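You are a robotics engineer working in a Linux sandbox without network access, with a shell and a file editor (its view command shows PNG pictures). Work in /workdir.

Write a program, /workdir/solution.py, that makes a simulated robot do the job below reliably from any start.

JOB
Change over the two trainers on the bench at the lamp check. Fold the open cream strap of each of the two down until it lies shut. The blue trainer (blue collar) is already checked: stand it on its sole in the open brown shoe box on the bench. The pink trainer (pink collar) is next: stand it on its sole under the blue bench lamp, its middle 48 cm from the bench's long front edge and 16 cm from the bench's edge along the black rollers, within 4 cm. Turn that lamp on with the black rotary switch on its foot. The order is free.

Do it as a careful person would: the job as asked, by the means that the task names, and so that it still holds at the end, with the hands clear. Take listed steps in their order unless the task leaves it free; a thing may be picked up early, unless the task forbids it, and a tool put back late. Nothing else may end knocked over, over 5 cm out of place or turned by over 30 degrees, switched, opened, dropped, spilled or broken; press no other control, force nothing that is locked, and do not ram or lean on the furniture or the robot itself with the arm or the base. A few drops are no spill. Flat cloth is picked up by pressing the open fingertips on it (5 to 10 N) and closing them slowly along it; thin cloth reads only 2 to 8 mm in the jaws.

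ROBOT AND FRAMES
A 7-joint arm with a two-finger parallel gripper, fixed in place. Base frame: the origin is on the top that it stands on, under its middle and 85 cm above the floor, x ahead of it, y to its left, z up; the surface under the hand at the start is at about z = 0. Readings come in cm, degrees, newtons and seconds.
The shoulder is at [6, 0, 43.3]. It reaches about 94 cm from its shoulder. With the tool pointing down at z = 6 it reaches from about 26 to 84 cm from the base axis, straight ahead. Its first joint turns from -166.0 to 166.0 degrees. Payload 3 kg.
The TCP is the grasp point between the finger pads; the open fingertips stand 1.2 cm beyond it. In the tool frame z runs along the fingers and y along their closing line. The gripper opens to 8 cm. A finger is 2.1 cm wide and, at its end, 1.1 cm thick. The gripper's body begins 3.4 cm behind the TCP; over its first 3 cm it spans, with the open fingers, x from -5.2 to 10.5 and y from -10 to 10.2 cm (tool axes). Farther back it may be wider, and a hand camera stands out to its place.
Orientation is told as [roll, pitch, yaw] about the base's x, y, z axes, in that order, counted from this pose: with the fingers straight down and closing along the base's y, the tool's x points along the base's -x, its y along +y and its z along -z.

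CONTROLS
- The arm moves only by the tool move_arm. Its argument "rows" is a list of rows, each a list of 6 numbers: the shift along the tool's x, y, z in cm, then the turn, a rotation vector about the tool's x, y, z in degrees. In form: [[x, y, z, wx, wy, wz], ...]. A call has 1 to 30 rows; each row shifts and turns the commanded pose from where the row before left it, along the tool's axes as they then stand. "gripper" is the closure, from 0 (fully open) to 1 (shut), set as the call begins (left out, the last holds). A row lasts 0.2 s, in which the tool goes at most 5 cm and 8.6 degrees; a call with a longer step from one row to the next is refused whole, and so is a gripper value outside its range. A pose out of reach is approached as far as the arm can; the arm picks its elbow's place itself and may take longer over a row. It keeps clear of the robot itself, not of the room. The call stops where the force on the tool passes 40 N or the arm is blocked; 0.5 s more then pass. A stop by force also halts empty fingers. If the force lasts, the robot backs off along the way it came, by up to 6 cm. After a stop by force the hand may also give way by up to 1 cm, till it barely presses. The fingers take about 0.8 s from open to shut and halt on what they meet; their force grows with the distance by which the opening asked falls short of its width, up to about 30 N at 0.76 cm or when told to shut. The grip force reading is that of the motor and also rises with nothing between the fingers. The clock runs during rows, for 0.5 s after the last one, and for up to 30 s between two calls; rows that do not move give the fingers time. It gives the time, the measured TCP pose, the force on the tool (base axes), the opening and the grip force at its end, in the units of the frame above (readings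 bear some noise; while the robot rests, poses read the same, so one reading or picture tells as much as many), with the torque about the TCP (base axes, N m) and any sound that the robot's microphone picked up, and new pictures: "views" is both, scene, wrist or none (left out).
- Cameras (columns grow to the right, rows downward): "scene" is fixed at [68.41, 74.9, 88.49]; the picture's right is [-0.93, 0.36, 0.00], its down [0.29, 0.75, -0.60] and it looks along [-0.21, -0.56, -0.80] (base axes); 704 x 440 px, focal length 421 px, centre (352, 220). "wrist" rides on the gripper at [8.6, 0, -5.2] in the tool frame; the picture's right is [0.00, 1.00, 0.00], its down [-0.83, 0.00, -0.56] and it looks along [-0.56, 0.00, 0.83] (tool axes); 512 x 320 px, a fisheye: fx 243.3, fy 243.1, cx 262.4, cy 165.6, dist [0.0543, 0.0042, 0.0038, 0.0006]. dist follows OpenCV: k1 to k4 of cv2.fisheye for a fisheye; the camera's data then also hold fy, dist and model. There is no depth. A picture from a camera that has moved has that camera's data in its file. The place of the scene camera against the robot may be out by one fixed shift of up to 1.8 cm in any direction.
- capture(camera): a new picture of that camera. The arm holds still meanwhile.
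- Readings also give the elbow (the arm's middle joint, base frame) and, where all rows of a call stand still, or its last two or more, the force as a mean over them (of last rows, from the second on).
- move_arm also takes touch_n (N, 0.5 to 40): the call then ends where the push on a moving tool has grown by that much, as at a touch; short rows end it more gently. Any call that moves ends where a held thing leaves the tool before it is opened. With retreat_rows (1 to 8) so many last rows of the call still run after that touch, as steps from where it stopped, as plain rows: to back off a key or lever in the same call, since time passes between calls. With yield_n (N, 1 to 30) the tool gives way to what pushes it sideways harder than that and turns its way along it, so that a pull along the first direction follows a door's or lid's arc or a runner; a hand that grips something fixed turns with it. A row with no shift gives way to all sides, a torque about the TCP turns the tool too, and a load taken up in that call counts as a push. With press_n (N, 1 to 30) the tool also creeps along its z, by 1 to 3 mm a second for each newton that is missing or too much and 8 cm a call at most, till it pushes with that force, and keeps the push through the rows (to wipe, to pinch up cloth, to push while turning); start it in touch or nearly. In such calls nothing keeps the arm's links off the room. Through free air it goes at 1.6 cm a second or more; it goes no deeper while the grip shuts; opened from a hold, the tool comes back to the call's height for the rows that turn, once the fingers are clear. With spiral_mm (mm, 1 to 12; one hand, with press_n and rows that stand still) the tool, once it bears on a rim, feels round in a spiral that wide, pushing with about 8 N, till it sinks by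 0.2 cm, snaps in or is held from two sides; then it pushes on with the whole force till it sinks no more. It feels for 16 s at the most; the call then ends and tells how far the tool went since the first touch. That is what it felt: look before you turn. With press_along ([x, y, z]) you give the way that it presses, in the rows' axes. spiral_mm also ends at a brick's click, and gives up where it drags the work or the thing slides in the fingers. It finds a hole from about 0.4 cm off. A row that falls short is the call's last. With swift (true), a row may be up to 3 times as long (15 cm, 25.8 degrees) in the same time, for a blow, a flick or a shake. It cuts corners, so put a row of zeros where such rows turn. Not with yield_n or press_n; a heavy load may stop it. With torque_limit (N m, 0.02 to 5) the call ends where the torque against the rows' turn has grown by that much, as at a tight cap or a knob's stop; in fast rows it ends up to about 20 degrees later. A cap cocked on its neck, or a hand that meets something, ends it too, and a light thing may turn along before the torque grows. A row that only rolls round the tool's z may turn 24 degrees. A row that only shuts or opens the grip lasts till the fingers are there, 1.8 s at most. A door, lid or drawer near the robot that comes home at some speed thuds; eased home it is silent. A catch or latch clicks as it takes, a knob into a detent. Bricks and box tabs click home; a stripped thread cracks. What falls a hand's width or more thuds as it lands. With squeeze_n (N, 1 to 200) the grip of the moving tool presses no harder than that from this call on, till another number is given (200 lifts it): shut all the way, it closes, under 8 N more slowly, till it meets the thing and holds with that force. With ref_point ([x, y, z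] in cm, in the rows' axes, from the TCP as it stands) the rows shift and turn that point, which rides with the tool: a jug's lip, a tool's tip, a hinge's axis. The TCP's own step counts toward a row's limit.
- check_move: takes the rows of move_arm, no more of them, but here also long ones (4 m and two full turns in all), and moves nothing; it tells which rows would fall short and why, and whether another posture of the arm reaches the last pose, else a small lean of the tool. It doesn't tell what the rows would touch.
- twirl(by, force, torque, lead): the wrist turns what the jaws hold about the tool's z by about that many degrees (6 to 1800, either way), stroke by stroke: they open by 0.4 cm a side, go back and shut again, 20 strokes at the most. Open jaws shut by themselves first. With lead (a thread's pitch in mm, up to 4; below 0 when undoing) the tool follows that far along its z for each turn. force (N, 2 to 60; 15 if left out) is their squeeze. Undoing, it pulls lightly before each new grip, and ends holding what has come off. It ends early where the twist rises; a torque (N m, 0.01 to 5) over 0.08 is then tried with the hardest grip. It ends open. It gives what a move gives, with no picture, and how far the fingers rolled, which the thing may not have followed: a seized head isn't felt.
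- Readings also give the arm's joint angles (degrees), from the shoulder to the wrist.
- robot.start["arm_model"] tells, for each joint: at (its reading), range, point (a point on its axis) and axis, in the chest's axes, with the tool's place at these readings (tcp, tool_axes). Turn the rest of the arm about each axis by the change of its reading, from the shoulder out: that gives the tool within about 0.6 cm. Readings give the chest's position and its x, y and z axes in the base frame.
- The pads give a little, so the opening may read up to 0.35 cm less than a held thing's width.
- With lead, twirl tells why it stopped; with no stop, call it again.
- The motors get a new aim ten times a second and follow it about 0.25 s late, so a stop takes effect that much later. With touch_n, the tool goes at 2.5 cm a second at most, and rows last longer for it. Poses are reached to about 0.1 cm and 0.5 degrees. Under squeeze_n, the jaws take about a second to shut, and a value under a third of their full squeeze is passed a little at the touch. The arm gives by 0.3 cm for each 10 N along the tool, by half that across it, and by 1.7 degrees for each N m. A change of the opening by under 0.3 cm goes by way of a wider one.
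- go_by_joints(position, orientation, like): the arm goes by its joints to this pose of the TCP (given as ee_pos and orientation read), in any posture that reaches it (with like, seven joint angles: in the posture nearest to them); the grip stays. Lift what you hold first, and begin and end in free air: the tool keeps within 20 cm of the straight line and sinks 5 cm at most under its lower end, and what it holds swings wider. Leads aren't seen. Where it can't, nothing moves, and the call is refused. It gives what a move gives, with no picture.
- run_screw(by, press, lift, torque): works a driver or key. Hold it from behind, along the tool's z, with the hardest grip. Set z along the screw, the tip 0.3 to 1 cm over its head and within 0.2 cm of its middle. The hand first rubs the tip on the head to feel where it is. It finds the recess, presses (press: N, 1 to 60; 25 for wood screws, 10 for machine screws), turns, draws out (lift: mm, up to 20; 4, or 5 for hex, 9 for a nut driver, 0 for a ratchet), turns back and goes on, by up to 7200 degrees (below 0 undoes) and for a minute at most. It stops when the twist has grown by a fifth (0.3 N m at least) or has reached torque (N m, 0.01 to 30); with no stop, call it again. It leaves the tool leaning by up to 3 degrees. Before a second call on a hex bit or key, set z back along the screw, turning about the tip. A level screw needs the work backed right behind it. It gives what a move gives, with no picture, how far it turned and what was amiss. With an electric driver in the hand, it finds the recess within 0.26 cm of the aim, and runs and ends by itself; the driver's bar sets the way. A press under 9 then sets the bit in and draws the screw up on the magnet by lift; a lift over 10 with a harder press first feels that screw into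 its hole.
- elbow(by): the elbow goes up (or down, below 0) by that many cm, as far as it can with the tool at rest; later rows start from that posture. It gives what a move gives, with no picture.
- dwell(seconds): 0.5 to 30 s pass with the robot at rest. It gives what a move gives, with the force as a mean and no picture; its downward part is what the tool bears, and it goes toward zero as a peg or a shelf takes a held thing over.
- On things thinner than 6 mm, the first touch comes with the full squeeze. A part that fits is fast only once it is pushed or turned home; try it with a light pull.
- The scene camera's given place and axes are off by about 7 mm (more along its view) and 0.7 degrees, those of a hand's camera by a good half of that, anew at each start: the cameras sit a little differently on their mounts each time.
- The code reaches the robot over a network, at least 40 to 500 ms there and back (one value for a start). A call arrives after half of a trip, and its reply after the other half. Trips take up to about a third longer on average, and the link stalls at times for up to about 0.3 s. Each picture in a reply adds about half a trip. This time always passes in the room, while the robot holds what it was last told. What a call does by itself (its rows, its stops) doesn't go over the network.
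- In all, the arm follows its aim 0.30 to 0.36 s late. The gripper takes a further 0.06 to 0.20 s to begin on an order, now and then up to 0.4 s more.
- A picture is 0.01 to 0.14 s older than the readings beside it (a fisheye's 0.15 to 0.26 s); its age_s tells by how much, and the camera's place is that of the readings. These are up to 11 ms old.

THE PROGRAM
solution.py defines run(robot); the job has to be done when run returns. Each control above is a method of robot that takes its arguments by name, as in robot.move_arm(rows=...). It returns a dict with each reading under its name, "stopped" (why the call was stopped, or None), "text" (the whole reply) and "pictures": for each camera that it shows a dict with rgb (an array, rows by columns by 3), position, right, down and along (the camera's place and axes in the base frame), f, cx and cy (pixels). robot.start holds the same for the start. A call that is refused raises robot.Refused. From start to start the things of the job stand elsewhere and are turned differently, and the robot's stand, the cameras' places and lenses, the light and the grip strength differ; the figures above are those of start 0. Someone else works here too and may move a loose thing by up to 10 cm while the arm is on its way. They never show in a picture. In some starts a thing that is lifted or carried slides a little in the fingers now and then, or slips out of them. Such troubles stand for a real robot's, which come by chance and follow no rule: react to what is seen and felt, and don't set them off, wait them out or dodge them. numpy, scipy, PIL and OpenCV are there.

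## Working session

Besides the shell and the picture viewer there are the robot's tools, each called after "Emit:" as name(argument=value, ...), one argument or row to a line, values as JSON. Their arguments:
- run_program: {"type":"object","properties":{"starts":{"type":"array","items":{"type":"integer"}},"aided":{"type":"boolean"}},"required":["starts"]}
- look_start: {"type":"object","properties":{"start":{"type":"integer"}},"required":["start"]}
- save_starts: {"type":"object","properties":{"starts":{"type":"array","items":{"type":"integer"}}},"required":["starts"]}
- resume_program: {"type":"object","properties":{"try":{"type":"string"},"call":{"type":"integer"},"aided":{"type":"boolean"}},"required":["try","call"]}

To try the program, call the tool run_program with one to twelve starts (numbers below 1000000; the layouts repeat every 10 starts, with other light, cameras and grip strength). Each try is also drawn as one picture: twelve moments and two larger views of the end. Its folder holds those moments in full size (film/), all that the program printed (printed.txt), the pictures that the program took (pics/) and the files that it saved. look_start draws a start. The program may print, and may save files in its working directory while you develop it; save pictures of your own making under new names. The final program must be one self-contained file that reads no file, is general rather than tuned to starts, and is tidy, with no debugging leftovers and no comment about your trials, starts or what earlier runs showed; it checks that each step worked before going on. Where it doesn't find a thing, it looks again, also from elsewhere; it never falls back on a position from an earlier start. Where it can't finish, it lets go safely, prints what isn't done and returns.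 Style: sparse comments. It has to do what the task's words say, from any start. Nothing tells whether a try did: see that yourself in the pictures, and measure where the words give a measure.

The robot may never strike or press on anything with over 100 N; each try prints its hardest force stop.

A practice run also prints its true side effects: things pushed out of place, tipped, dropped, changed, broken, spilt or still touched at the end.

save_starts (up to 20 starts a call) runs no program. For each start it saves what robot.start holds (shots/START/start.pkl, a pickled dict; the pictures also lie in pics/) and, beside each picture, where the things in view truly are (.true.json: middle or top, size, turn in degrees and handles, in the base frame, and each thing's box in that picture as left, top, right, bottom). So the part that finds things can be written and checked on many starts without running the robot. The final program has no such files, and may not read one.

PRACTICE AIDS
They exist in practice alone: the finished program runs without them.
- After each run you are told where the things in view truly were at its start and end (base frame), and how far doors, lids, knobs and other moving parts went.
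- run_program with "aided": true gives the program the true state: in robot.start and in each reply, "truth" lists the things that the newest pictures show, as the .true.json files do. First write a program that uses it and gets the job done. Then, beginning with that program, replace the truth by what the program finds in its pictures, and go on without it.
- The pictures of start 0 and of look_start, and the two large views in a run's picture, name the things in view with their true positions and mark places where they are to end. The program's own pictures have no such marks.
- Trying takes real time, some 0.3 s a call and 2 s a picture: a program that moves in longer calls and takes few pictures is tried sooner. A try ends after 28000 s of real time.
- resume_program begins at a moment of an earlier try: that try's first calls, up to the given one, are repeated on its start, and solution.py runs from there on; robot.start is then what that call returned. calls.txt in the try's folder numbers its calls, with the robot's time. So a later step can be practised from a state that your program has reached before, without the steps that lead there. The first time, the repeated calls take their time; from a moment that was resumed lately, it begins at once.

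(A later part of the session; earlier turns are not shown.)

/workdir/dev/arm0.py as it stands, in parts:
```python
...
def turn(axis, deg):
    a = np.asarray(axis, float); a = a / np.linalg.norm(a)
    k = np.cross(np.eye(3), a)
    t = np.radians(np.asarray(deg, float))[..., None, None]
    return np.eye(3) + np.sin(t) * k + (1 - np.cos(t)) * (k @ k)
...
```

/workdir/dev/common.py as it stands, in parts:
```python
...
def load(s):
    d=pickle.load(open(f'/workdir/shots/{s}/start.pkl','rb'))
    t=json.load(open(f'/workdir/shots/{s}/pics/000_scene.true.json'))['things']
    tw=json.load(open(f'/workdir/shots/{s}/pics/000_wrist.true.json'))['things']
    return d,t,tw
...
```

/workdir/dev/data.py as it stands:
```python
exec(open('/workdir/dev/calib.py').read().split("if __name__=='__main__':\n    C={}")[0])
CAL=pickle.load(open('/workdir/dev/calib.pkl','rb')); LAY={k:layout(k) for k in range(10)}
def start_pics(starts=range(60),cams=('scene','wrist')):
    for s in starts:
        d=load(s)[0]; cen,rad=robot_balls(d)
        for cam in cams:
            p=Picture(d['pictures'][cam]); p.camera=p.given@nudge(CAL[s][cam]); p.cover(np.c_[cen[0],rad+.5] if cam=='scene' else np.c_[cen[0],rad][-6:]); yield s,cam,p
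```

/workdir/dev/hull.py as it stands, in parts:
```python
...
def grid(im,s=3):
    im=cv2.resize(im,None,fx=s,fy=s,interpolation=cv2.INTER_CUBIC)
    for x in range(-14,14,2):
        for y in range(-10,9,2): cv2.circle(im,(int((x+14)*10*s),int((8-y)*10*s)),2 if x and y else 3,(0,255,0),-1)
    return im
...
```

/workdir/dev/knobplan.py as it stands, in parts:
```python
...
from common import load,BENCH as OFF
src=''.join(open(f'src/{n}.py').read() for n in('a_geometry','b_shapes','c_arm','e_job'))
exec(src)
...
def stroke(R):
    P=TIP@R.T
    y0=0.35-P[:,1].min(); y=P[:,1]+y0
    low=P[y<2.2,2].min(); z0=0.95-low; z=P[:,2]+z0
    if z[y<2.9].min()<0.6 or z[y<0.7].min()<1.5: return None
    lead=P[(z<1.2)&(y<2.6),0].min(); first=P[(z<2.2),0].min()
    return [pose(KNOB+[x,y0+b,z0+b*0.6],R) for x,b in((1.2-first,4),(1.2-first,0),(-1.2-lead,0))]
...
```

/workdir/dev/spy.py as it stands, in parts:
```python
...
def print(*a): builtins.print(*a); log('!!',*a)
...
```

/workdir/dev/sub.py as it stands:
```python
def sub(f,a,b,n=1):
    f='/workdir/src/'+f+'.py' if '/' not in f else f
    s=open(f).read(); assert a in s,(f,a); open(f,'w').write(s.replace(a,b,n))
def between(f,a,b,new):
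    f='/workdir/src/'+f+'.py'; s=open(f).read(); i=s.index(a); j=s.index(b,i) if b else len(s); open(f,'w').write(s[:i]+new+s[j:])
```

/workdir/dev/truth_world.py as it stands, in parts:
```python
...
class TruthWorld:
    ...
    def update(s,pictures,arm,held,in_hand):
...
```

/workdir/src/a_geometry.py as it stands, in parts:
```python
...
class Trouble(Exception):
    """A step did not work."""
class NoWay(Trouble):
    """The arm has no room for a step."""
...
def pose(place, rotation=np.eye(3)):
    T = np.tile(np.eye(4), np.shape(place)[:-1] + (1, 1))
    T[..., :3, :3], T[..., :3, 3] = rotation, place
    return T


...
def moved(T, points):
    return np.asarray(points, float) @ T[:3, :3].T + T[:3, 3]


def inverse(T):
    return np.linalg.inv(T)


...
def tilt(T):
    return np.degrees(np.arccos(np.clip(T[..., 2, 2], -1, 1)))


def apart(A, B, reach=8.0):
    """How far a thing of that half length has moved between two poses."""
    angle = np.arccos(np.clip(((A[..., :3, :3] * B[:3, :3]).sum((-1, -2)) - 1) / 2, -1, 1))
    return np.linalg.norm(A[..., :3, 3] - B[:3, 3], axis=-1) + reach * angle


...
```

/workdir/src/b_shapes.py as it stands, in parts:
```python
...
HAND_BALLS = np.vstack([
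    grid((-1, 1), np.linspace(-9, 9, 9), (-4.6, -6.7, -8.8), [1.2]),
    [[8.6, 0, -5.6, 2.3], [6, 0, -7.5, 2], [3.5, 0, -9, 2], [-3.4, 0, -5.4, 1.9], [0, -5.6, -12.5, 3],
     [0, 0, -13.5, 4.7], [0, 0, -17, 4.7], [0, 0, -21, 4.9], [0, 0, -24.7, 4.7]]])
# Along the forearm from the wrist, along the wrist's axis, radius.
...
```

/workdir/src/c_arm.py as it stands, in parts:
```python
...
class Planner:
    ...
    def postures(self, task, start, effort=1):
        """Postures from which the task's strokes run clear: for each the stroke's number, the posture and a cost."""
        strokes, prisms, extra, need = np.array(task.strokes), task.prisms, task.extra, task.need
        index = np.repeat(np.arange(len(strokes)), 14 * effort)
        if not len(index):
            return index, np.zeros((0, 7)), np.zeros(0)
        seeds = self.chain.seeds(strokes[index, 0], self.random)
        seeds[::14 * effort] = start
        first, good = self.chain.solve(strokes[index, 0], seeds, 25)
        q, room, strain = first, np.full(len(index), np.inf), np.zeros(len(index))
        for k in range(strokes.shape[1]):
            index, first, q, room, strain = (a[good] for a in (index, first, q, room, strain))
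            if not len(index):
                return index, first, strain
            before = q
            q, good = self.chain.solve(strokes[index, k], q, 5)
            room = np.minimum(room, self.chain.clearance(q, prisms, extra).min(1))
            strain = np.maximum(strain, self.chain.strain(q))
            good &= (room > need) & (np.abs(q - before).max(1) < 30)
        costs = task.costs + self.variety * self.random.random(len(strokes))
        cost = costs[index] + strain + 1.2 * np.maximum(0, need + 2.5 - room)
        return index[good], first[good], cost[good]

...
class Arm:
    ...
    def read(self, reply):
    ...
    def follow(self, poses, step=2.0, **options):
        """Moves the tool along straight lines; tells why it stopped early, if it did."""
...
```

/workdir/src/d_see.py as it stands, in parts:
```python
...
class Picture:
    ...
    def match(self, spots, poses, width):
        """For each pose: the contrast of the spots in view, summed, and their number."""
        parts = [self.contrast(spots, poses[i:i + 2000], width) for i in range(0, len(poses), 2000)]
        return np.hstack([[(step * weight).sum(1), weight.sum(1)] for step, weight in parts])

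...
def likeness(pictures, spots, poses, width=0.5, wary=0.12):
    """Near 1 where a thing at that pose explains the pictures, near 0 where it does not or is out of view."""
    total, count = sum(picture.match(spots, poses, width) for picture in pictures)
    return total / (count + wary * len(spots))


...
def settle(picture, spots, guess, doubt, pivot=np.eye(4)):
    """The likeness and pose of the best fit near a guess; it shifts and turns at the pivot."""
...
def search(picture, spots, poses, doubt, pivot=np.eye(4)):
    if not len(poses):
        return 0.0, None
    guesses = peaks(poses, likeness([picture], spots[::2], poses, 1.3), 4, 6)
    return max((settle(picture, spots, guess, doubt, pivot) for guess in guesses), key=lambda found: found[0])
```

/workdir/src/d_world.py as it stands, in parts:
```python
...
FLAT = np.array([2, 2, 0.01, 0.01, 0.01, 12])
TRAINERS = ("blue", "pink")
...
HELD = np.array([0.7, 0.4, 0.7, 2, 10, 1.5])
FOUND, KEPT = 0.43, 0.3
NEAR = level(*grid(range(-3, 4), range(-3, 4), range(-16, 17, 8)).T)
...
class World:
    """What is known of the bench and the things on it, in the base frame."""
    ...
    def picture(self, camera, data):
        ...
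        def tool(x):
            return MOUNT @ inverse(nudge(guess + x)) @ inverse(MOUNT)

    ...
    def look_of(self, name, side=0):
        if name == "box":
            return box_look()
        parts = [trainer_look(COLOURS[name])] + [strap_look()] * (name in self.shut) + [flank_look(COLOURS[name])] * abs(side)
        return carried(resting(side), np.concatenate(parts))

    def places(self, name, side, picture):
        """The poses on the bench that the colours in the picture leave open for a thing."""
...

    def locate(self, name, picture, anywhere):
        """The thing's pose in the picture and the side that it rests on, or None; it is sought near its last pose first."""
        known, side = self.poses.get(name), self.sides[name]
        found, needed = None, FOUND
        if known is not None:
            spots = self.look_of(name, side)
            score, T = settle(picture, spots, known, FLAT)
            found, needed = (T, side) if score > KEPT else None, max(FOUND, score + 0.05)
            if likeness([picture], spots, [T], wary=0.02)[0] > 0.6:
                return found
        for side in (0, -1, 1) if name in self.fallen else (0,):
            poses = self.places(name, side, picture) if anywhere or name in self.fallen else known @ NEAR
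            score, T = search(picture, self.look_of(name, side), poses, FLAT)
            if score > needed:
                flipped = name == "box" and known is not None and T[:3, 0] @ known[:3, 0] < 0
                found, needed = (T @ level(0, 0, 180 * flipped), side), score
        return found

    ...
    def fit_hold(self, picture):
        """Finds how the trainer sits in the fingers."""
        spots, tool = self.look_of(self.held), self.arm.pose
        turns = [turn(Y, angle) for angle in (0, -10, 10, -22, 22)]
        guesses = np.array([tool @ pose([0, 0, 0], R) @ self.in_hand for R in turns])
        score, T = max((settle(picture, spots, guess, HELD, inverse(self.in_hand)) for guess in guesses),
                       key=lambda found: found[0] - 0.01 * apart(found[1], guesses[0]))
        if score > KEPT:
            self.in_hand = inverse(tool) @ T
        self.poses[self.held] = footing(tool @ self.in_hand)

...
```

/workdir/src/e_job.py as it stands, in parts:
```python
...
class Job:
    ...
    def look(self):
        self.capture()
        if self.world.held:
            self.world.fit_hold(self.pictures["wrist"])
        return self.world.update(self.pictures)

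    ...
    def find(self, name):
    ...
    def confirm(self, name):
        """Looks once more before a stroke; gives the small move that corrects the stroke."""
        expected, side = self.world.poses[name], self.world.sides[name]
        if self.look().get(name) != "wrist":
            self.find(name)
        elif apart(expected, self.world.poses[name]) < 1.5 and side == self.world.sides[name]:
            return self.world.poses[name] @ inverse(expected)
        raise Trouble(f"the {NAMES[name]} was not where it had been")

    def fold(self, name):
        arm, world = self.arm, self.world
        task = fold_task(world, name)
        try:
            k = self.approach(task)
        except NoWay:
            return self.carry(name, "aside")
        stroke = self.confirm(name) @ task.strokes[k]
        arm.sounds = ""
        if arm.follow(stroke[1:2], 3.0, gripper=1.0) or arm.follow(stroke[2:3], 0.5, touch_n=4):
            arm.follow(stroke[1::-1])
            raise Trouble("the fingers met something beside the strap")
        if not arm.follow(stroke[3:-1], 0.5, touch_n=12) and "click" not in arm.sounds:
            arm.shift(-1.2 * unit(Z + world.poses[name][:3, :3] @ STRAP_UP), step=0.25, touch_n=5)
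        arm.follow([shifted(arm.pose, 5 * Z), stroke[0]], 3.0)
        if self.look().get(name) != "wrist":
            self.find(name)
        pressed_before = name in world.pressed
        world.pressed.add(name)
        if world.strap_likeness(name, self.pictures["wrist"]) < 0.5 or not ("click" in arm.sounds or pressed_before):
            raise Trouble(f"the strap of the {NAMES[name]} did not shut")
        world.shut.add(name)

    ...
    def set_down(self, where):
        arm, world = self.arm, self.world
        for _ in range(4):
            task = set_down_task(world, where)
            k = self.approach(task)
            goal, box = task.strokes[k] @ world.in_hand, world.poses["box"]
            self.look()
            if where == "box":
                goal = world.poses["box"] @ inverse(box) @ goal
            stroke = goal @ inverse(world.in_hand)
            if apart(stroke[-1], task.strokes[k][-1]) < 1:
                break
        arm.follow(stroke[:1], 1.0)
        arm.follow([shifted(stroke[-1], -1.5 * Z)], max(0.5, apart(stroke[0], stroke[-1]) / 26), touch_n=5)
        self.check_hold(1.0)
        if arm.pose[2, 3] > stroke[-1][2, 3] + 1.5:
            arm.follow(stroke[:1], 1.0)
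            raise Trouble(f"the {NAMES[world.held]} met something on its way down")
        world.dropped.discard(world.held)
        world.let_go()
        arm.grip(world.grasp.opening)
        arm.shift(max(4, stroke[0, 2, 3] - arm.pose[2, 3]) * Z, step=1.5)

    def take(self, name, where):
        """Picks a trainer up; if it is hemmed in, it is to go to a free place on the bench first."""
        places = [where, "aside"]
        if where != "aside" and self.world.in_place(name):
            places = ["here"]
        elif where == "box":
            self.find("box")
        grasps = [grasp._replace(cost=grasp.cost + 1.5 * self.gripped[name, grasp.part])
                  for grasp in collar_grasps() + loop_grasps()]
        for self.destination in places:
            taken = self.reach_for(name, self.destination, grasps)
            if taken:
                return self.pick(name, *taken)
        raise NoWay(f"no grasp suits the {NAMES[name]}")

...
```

```bash
cd /workdir && cat > dev/t_hold2.py <<'EOF'
exec(open('/workdir/dev/t_over.py').read().split("if __name__=='__main__':\n    ims")[0])
np.set_printoptions(precision=1,suppress=True,linewidth=200)
class R: pass
def cases():
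    for f in sorted(glob.glob('/workdir/runs/02[567]*/rec.pkl')):
        run=f.split('/')[-2]; s=int(run.split('start')[1]); r=R(); r.start=load(s%60)[0]; a=Arm(r)
        for e in pickle.load(open(f,'rb')):
            if e['cam']=='wrist' and e['state']['held']:
                a.read({'joint angles':e['q'],'grip_width':e['w'],'ee_pos':e['ee'],'orientation':e['ori'],'stopped':None,'ft_force':[0,0,0]})
                w=World(a); w.__dict__.update(e['state']); w.grasp=type('G',(),{'opening':e['w']})
                C=[t for t in e['truth'] if t['name']=='left trainer']
                m=moved(a.pose@w.in_hand,[0,0,6.6])
                if not C: continue
                t=min(C,key=lambda t:np.linalg.norm(m-t['centre']))
                if np.linalg.norm(m-t['centre'])<6: yield run,e,w,t
if __name__=='__main__':
  for run,e,w,t in cases():
    p=w.picture('wrist',e['pic']); spots,tool=w.look_of(w.held),w.arm.pose
    out=[]
    for ang in(0,-10,10,-22,22):
        g=tool@pose([0,0,0],turn(Y,ang))@w.in_hand
        sc,T=settle(p,spots,g,HELD,inverse(w.in_hand)); out.append((sc,T))
    g0=tool@w.in_hand; E=lambda T:np.linalg.norm(moved(T,[0,0,6.6])-t['centre'])
    n=p.match(spots,[g0],.5)[1,0]/len(spots)
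    best=max(out,key=lambda f:f[0]-.01*apart(f[1],g0)); best=best if best[0]>KEPT else (best[0],g0)
    print(run[:3],run[9:],e['n'],'w%.1f vis%.2f true t%d | prior s%.2f t%.0f E%.1f | best s%.2f t%.0f E%.1f |'%(e['w'],n,t['tilt'],likeness([p],spots,[g0])[0],tilt(g0),E(g0),best[0],tilt(best[1]),E(best[1])),' '.join('%.2f/%.0f/%.1f'%(s,tilt(T),E(T)) for s,T in out[:3]),'<<<' if E(best[1])>.75 else '')
EOF
export OMP_NUM_THREADS=1; python dev/t_hold2.py > /tmp/h.txt; wc -l /tmp/h.txt; grep "<<<" /tmp/h.txt; echo; grep -v "<<<" /tmp/h.txt | awk 'NR%4==0'
```

```text
97 /tmp/h.txt
026 31 133 w5.6 vis0.46 true t10 | prior s0.18 t0 E1.0 | best s0.45 t4 E0.8 | 0.45/6/0.6 0.45/6/0.6 0.45/4/0.8 <<<
027 24 58 w5.3 vis0.39 true t0 | prior s0.44 t0 E1.4 | best s0.56 t11 E1.0 | 0.51/4/0.4 0.51/4/0.4 0.56/11/1.0 <<<
027 24 61 w5.2 vis0.42 true t10 | prior s0.18 t0 E3.0 | best s0.62 t13 E1.1 | 0.50/4/0.8 0.57/11/0.7 0.15/15/4.6 <<<
027 37 37 w1.2 vis0.48 true t0 | prior s0.38 t0 E0.1 | best s0.49 t11 E1.4 | 0.37/1/0.1 0.35/2/0.4 0.47/9/1.0 <<<
027 37 49 w1.2 vis0.27 true t13 | prior s0.49 t0 E1.6 | best s0.50 t1 E1.6 | 0.48/1/1.3 0.35/13/0.4 0.50/1/1.6 <<<
027 37 125 w5.7 vis0.36 true t7 | prior s0.39 t0 E0.9 | best s0.41 t1 E1.2 | 0.41/4/0.4 0.42/4/0.3 0.41/1/1.2 <<<

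025 25 98 w5.7 vis0.41 true t7 | prior s0.45 t0 E0.7 | best s0.46 t3 E0.5 | 0.45/3/0.4 0.45/4/0.4 0.46/3/0.5 
025 26 93 w5.6 vis0.40 true t0 | prior s0.42 t0 E0.1 | best s0.44 t1 E0.1 | 0.44/1/0.1 0.43/1/0.1 0.43/1/0.1 
025 28 92 w1.6 vis0.57 true t3 | prior s0.55 t1 E0.2 | best s0.56 t2 E0.4 | 0.56/2/0.4 0.38/4/0.3 0.43/3/0.5 
025 30 46 w5.5 vis0.30 true t5 | prior s0.38 t0 E0.6 | best s0.42 t4 E0.2 | 0.42/4/0.2 0.41/4/0.2 0.18/6/1.6 
025 43 30 w5.7 vis0.35 true t3 | prior s0.44 t0 E0.3 | best s0.44 t2 E0.4 | 0.43/2/0.4 0.44/2/0.4 0.36/3/0.6 
025 43 126 w5.7 vis0.42 true t3 | prior s0.42 t0 E0.5 | best s0.44 t1 E0.5 | 0.44/1/0.5 0.43/1/0.5 0.43/1/0.5 
026 21 83 w5.6 vis0.53 true t1 | prior s0.51 t0 E0.4 | best s0.62 t1 E0.3 | 0.62/1/0.3 0.24/12/1.0 0.57/5/0.6 
026 23 34 w5.7 vis0.30 true t1 | prior s0.34 t0 E0.3 | best s0.36 t2 E0.2 | 0.34/2/0.1 0.36/2/0.2 0.26/7/0.8 
026 23 129 w5.7 vis0.42 true t2 | prior s0.41 t0 E0.2 | best s0.39 t0 E0.3 | 0.39/1/0.3 0.39/0/0.3 0.39/1/0.3 
026 24 93 w5.6 vis0.41 true t10 | prior s0.27 t0 E1.0 | best s0.57 t7 E0.3 | 0.57/7/0.3 0.57/6/0.3 0.19/1/1.1 
026 31 42 w1.5 vis0.52 true t1 | prior s0.62 t0 E0.4 | best s0.62 t0 E0.3 | 0.62/0/0.3 0.54/2/0.3 0.62/1/0.3 
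026 31 128 w5.7 vis0.44 true t5 | prior s0.49 t0 E0.5 | best s0.53 t3 E0.2 | 0.53/3/0.2 0.52/3/0.2 0.53/3/0.3 
026 32 68 w5.6 vis0.44 true t3 | prior s0.53 t0 E0.4 | best s0.53 t1 E0.4 | 0.52/1/0.4 0.53/1/0.4 0.53/1/0.4 
026 33 31 w5.6 vis0.36 true t2 | prior s0.33 t0 E0.6 | best s0.40 t2 E0.4 | 0.35/2/0.6 0.40/2/0.4 0.33/4/0.6 
026 33 156 w5.6 vis0.42 true t6 | prior s0.39 t0 E0.7 | best s0.42 t1 E0.5 | 0.42/1/0.5 0.42/1/0.5 0.41/1/0.6 
026 38 99 w1.6 vis0.57 true t2 | prior s0.52 t0 E0.3 | best s0.53 t1 E0.2 | 0.53/1/0.2 0.53/1/0.2 0.38/6/1.0 
027 22 70 w0.7 vis0.63 true t3 | prior s0.50 t0 E0.3 | best s0.58 t3 E0.4 | 0.58/3/0.4 0.36/5/0.8 0.58/3/0.4 
027 24 24 w1.6 vis0.55 true t1 | prior s0.67 t0 E0.2 | best s0.68 t1 E0.2 | 0.68/1/0.2 0.67/1/0.2 0.67/0/0.2 
027 24 99 w1.2 vis0.48 true t1 | prior s0.59 t0 E0.2 | best s0.58 t2 E0.3 | 0.56/0/0.3 0.58/2/0.3 0.54/1/0.3 
027 29 61 w1.2 vis0.48 true t2 | prior s0.56 t0 E0.4 | best s0.63 t2 E0.1 | 0.63/2/0.1 0.63/2/0.1 0.43/8/0.8 
027 35 39 w5.6 vis0.38 true t2 | prior s0.43 t0 E0.3 | best s0.51 t2 E0.2 | 0.51/2/0.2 0.50/2/0.3 0.51/1/0.3 
027 36 39 w1.2 vis0.46 true t1 | prior s0.68 t0 E0.2 | best s0.69 t2 E0.3 | 0.69/2/0.3 0.69/2/0.3 0.69/2/0.3 
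```

```bash
cd /workdir && cat > /tmp/t4.py <<'EOF'
exec(open('/workdir/dev/t_hold2.py').read().split("if __name__=='__main__':\n  for run")[0])
D=[]
for run,e,w,t in cases():
    p=w.picture('wrist',e['pic']); spots,tool=w.look_of(w.held),w.arm.pose
    out=[settle(p,spots,tool@pose([0,0,0],turn(Y,ang))@w.in_hand,HELD,inverse(w.in_hand)) for ang in(0,-10,10,-22,22)]
    D.append((out,tool@w.in_hand,t))
for k in(.01,.02,.03,.05,.08):
    E=[];A=[]
    for out,g0,t in D:
        s,T=max(out,key=lambda f:f[0]-k*apart(f[1],g0)); T=T if s>KEPT else g0
        E.append(np.linalg.norm(moved(T,[0,0,6.6])-t['centre'])); A.append(abs(tilt(T)-t['tilt']))
    print(k,np.mean(E).round(3),np.sort(E)[-6:],np.mean(A).round(2),np.sort(A)[-6:])
EOF
python /tmp/t4.py
```

```text
0.01 0.342 [0.8 1.  1.1 1.2 1.4 1.6] 1.9 [ 4.6  5.6  5.8 10.8 11.3 12.3]
0.02 0.343 [0.8 0.8 1.1 1.2 1.4 1.6] 1.95 [ 5.6  5.7  5.8  9.  11.3 12.3]
0.03 0.341 [0.8 0.8 1.  1.1 1.2 1.6] 1.94 [ 5.6  5.7  5.8  8.7  9.  12.3]
0.05 0.336 [0.8 0.8 0.8 1.1 1.2 1.6] 1.88 [ 5.6  5.7  5.8  6.7  9.  12.3]
0.08 0.343 [0.8 0.8 0.8 1.  1.2 1.6] 2.07 [ 5.8  6.4  6.7  6.9 10.7 12.3]
```

```bash
cd /workdir && cat > /tmp/ed.py <<'EOF'
exec(open('/workdir/dev/sub.py').read())
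sub('b_shapes','''    grid((-1, 1), np.linspace(-9, 9, 9), (-4.6, -6.7, -8.8), [1.2]),
    [[8.6, 0, -5.6, 2.3], [6, 0, -7.5, 2], [3.5, 0, -9, 2], [-3.4, 0, -5.4, 1.9], [0, -5.6, -12.5, 3],''',
'''    grid((-1, 1), np.linspace(-9, 9, 9), (-4.6, -6.7, -8.8), [1.2]),
    grid([-4], (-1, 1), (-4.6, -6.6, -8.6), [1.5]),
    [[8.9, 0, -5.9, 2.4], [6, 0, -7.5, 2], [3.5, 0, -9, 2], [0, -5.6, -12.5, 3], [0, 7, -11.5, 1.8],''')
sub('d_world','found[0] - 0.01 * apart','found[0] - 0.05 * apart')
sub('d_world','''        for side in (0, -1, 1) if name in self.fallen else (0,):
            poses = self.places(name, side, picture) if anywhere or name in self.fallen else known @ NEAR
            score, T = search(picture, self.look_of(name, side), poses, FLAT)
            if score > needed:
''','''        for side in (0, -1, 1) if name in self.fallen else (0,):
            poses = self.places(name, side, picture) if anywhere or name in self.fallen else known @ NEAR
            score, T = search(picture, self.look_of(name, side), poses, FLAT)
            if score > needed and not self.is_taken(name, T):
''')
sub('d_world','''    def locate(self''','''    def is_taken(self, name, T):
        """Whether the other trainer is there; the lamp's light makes pink look blue."""
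        return name in TRAINERS and any(apart(T, self.poses[other], 0) < 4.5 for other in set(TRAINERS) - {name} - self.lost)

    def locate(self''')
sub('e_job','''    def fold(self, name):''','''    def has_moved(self, name):
        expected = self.world.poses[name]
        self.look()
        if apart(expected, self.world.poses[name]) < 3:
            self.world.poses[name] = expected
        return self.world.poses[name] is not expected

    def fold(self, name):''')
sub('e_job','''arm.follow(stroke[2:3], 0.5, touch_n=4):
            arm.follow(stroke[1::-1])
            raise Trouble("the fingers met something beside the strap")''','''arm.follow(stroke[2:3], 0.5, touch_n=4) or self.has_moved(name):
            arm.follow(stroke[1::-1])
            raise Trouble("the fingers did not get behind the strap")''')
sub('e_job','if arm.pose[2, 3] > stroke[-1][2, 3] + 1.5:','if arm.pose[2, 3] > stroke[-1][2, 3] + 3:')
sub('e_job','''        raise NoWay(f"no grasp suits''','''        self.find(name)
        raise NoWay(f"no grasp suits''')
sub('c_arm','strain + 1.2 * np.maximum(0, need + 2.5 - room)','strain + (1.2 + self.variety) * np.maximum(0, need + 2.5 - room)')
EOF
python /tmp/ed.py; dev/build dev/spy.py; export OMP_NUM_THREADS=1; (python dev/mock.py l 0 1 2 3 4 > /tmp/m1.txt 2>&1 &  python dev/mock.py l 5 6 7 8 9 > /tmp/m2.txt 2>&1; wait); cut -c1-600 /tmp/m1.txt /tmp/m2.txt; dev/brief 027_start29 200 | head -30
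```

```text
0 OK 58s/43 surv 2s/2 fold 4s/2 reac 6s/5 G6/2,-0,1 pick 0s/0 set_>box(19,-8,-3) 1s/5 fold 5s/2 NOROUTE NOROUTE swit 20s/7 reac 15s/3 G6/2,-0,1 pick 0s/0 set_>lamp(-16,-48,-135) 1s/2
1 OK 56s/55 surv 2s/2 fold 3s/2 NOROUTE reac 6s/4 G2/3,3,-0 pick 0s/0 set_>box(16,-15,-47) 1s/6 reac 12s/5 G2/3,0,0 pick 0s/0 set_>aside(-18,-14,120) 1s/1 fold 15s/8 fold 2s/1 swit 6s/10 reac 11s/3 G6/2,-0,1 pick 0s/0 set_>lamp(-16,-48,-135) 1s/4
2 OK 58s/58 surv 2s/4 reac 11s/6 G6/2,-0,1 pick 0s/0 set_>aside(-14,-38,-150) 1s/5 fold 13s/12 fold 1s/1 reac 9s/4 G2/3,-0,1 pick 0s/0 set_>box(19,-14,-28) 1s/6 fold 4s/3 swit 6s/6 reac 15s/4 G6/2,-0,1 pick 0s/0 set_>lamp(-16,-48,-135) 1s/4
3 OK 92s/56 surv 3s/3 NOROUTE NOROUTE reac 16s/5 G2/2,-3,0 pick 0s/0 set_>aside(-10,-34,-90) 2s/7 fold 23s/15 fold 6s/3 reac 13s/2 G6/2,-0,1 pick 0s/0 set_>box(17,-13,-56) 2s/3 fold 6s/2 swit 7s/9 reac 21s/4 G6/2,-0,1 pick 0s/0 set_>lamp(-16,-48,-120) 2s/3
4 OK 86s/60 surv 0s/1 NOROUTE reac 7s/5 G2/3,3,-0 pick 0s/0 set_>aside(-10,-38,-120) 1s/1 fold 18s/9 fold 4s/3 reac 15s/4 G6/2,-0,1 pick 0s/0 set_>box(17,-14,-18) 1s/5 fold 4s/5 NOROUTE swit 11s/13 reac 21s/5 G6/3,-0,1 pick 0s/0 set_>lamp(-16,-48,-150) 2s/3
5 OK 41s/36 surv 0s/1 fold 2s/2 reac 8s/5 G6/2,-0,1 pick 0s/0 set_>box(19,-9,8) 1s/4 fold 4s/2 swit 4s/8 reac 13s/2 G6/2,-0,1 pick 0s/0 set_>lamp(-16,-48,-120) 1s/1
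6 OK 43s/40 surv 0s/1 fold 4s/2 reac 10s/3 G2/3,-0,1 pick 0s/0 set_>box(15,-15,-112) 1s/5 fold 3s/3 swit 4s/9 reac 13s/2 G6/2,-0,1 pick 0s/0 set_>lamp(-16,-48,-120) 0s/2
7 OK 44s/49 surv 0s/1 fold 4s/3 NOROUTE reac 7s/4 G2/3,3,-0 pick 0s/0 NOROUTE set_>box(18,-10,2) 2s/7 fold 3s/5 swit 4s/7 reac 15s/3 G6/2,-0,1 pick 0s/0 set_>lamp(-16,-48,-120) 1s/3
8 OK 44s/47 surv 3s/2 fold 2s/2 reac 8s/5 G6/2,-0,1 pick 0s/0 set_>box(12,-13,-0) 1s/4 fold 2s/1 swit 5s/14 reac 13s/3 G2/2,3,0 pick 0s/0 set_>lamp(-16,-48,-150) 1s/2
9 OK 63s/58 surv 2s/4 fold 3s/2 NOROUTE reac 9s/6 G2/-3,0,1 pick 0s/0 set_>box(16,-14,55) 3s/10 fold 5s/2 swit 7s/12 reac 21s/3 G6/2,-0,1 pick 0s/0 set_>lamp(-16,-48,-135) 2s/4
 look | blue wrist [-12.9 -41.5] 77 t0 s0.69 E0.4/-0/t0 | pink wrist [-16.9 -8.3] 136 t0 s0.63 E0.4/-1/t0 | box wrist [ 15.6 -15.] 42 t0 s0.42 E0.4/-1/t0
SURVEY
 look | blue wrist [-12.9 -41.5] 76 t0 s0.73 E0.3/-1/t0 | pink wrist [-16.9 -8.2] 137 t0 s0.62 E0.3/-0/t0 | box wrist [ 15.6 -15.] 42 t0 s0.47 E0.4/-1/t0
FOLD blue
 look | blue wrist [-12.8 -41.4] 76 t0 s0.75 E0.2/-1/t0 | pink wrist [-16.8 -8.4] 136 t0 s0.49 E0.4/-1/t0 | box wrist [ 15.7 -14.7] 43 t0 s0.38
 10 23.0 move n4 [ -1.4 -44.3 16.7] F[-0.2, 0.3, 0.1] w0.01 
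 11 26.4 move n12 [ -1.3 -44.2 10.8] F[0.3, -0.2, 0.9] w0.01 
 12 33.1 move n30 [-11.1 -39.2 13. ] F[1.4, 0.7, 1.5] w0.01 s 29: touch 
 13 34.8 move n4 [ -8.7 -39.9 21.8] F[0.2, 0.0, 0.9] w0.01 
 look | blue wrist [-11.3 -35.5] 74 t0 s0.73 E0.2/-0/t0 | pink wrist [-16.8 -8.5] 137 t0 s0.61 E0.5/-0/t0 | box wrist [ 15.8 -14.9] 43 t0 s0.33
!! the strap of the blue trainer did not shut
 look | blue wrist [-11.3 -35.5] 74 t0 s0.73 E0.2/-0/t0 | pink wrist [-16.8 -8.5] 136 t0 s0.60 E0.5/-1/t0 | box wrist [ 15.8 -14.8] 43 t0 s0.35
FOLD blue
 look | blue wrist [-11.3 -35.2] 74 t0 s0.63 E0.2/-0/t0 | pink wrist [-16.7 -7.9] 136 t0 s0.57 E0.1/-1/t0 | box wrist [ 15.8 -14.5] 42 t0 s0.31
 24 50.8 move n4 [ -0.5 -38.3 16.7] F[0.2, 0.7, -0.5] w0.01 
 25 54.3 move n13 [ -0.8 -38.3 10.8] F[0.4, 0.6, -0.6] w0.01 
 26 61.2 move n30 [-11.6 -33.2 12.2] F[0.2, -0.6, 0.1] w0.01 
 27 62.8 move n3 [-12.8 -33.7 11.6] F[-0.1, 0.3, 1.2] w0.01 click 
 28 64.7 move n5 [ -8.5 -36. 22.2] F[0.2, 0.0, 0.1] w0.01 
 look | blue wrist [-11.3 -35.2] 74 t0 s0.68 E0.2/-0/t0 | pink wrist [-16.7 -8.] 136 t0 s0.57 E0.1/-1/t0 | box wrist [ 15.8 -14.6] 42 t0 s0.31
FIND box
 look | blue wrist [-11.2 -35.3] 73 t0 s0.67 E0.1/-1/t0 | pink wrist [-16.7 -8.] 137 t0 s0.54 E0.1/0/t0 | box wrist [ 15.8 -14.6] 43 t0 s0.47 E0.2/-0/t0
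REACH_FOR blue box
 look | blue wrist [-11.5 -35.3] 73 t0 s0.52 E0.3/-1/t0
 grasp (([-1.9, 0. , 12.9]), ([ 0., 0., -1.]), (0.6, 2.6)) cpu9
PICK blue
 46 101.6 move n1 [-10.6 -33.3 14.9] F[0.1, 0.9, -0.3] w5.47 
 47 105.1 move n13 [-12. -37. 12.9] F[1.0, 0.8, 0.3] w5.47 
 48 106.7 move n1 [-12. -37. 12.9] F[0.9, -0.2, 1.1] w1.19 
 49 108.4 move n4 [-12. -37.2 14.4] F[0.5, 0.8, -2.7] w1.19 
```

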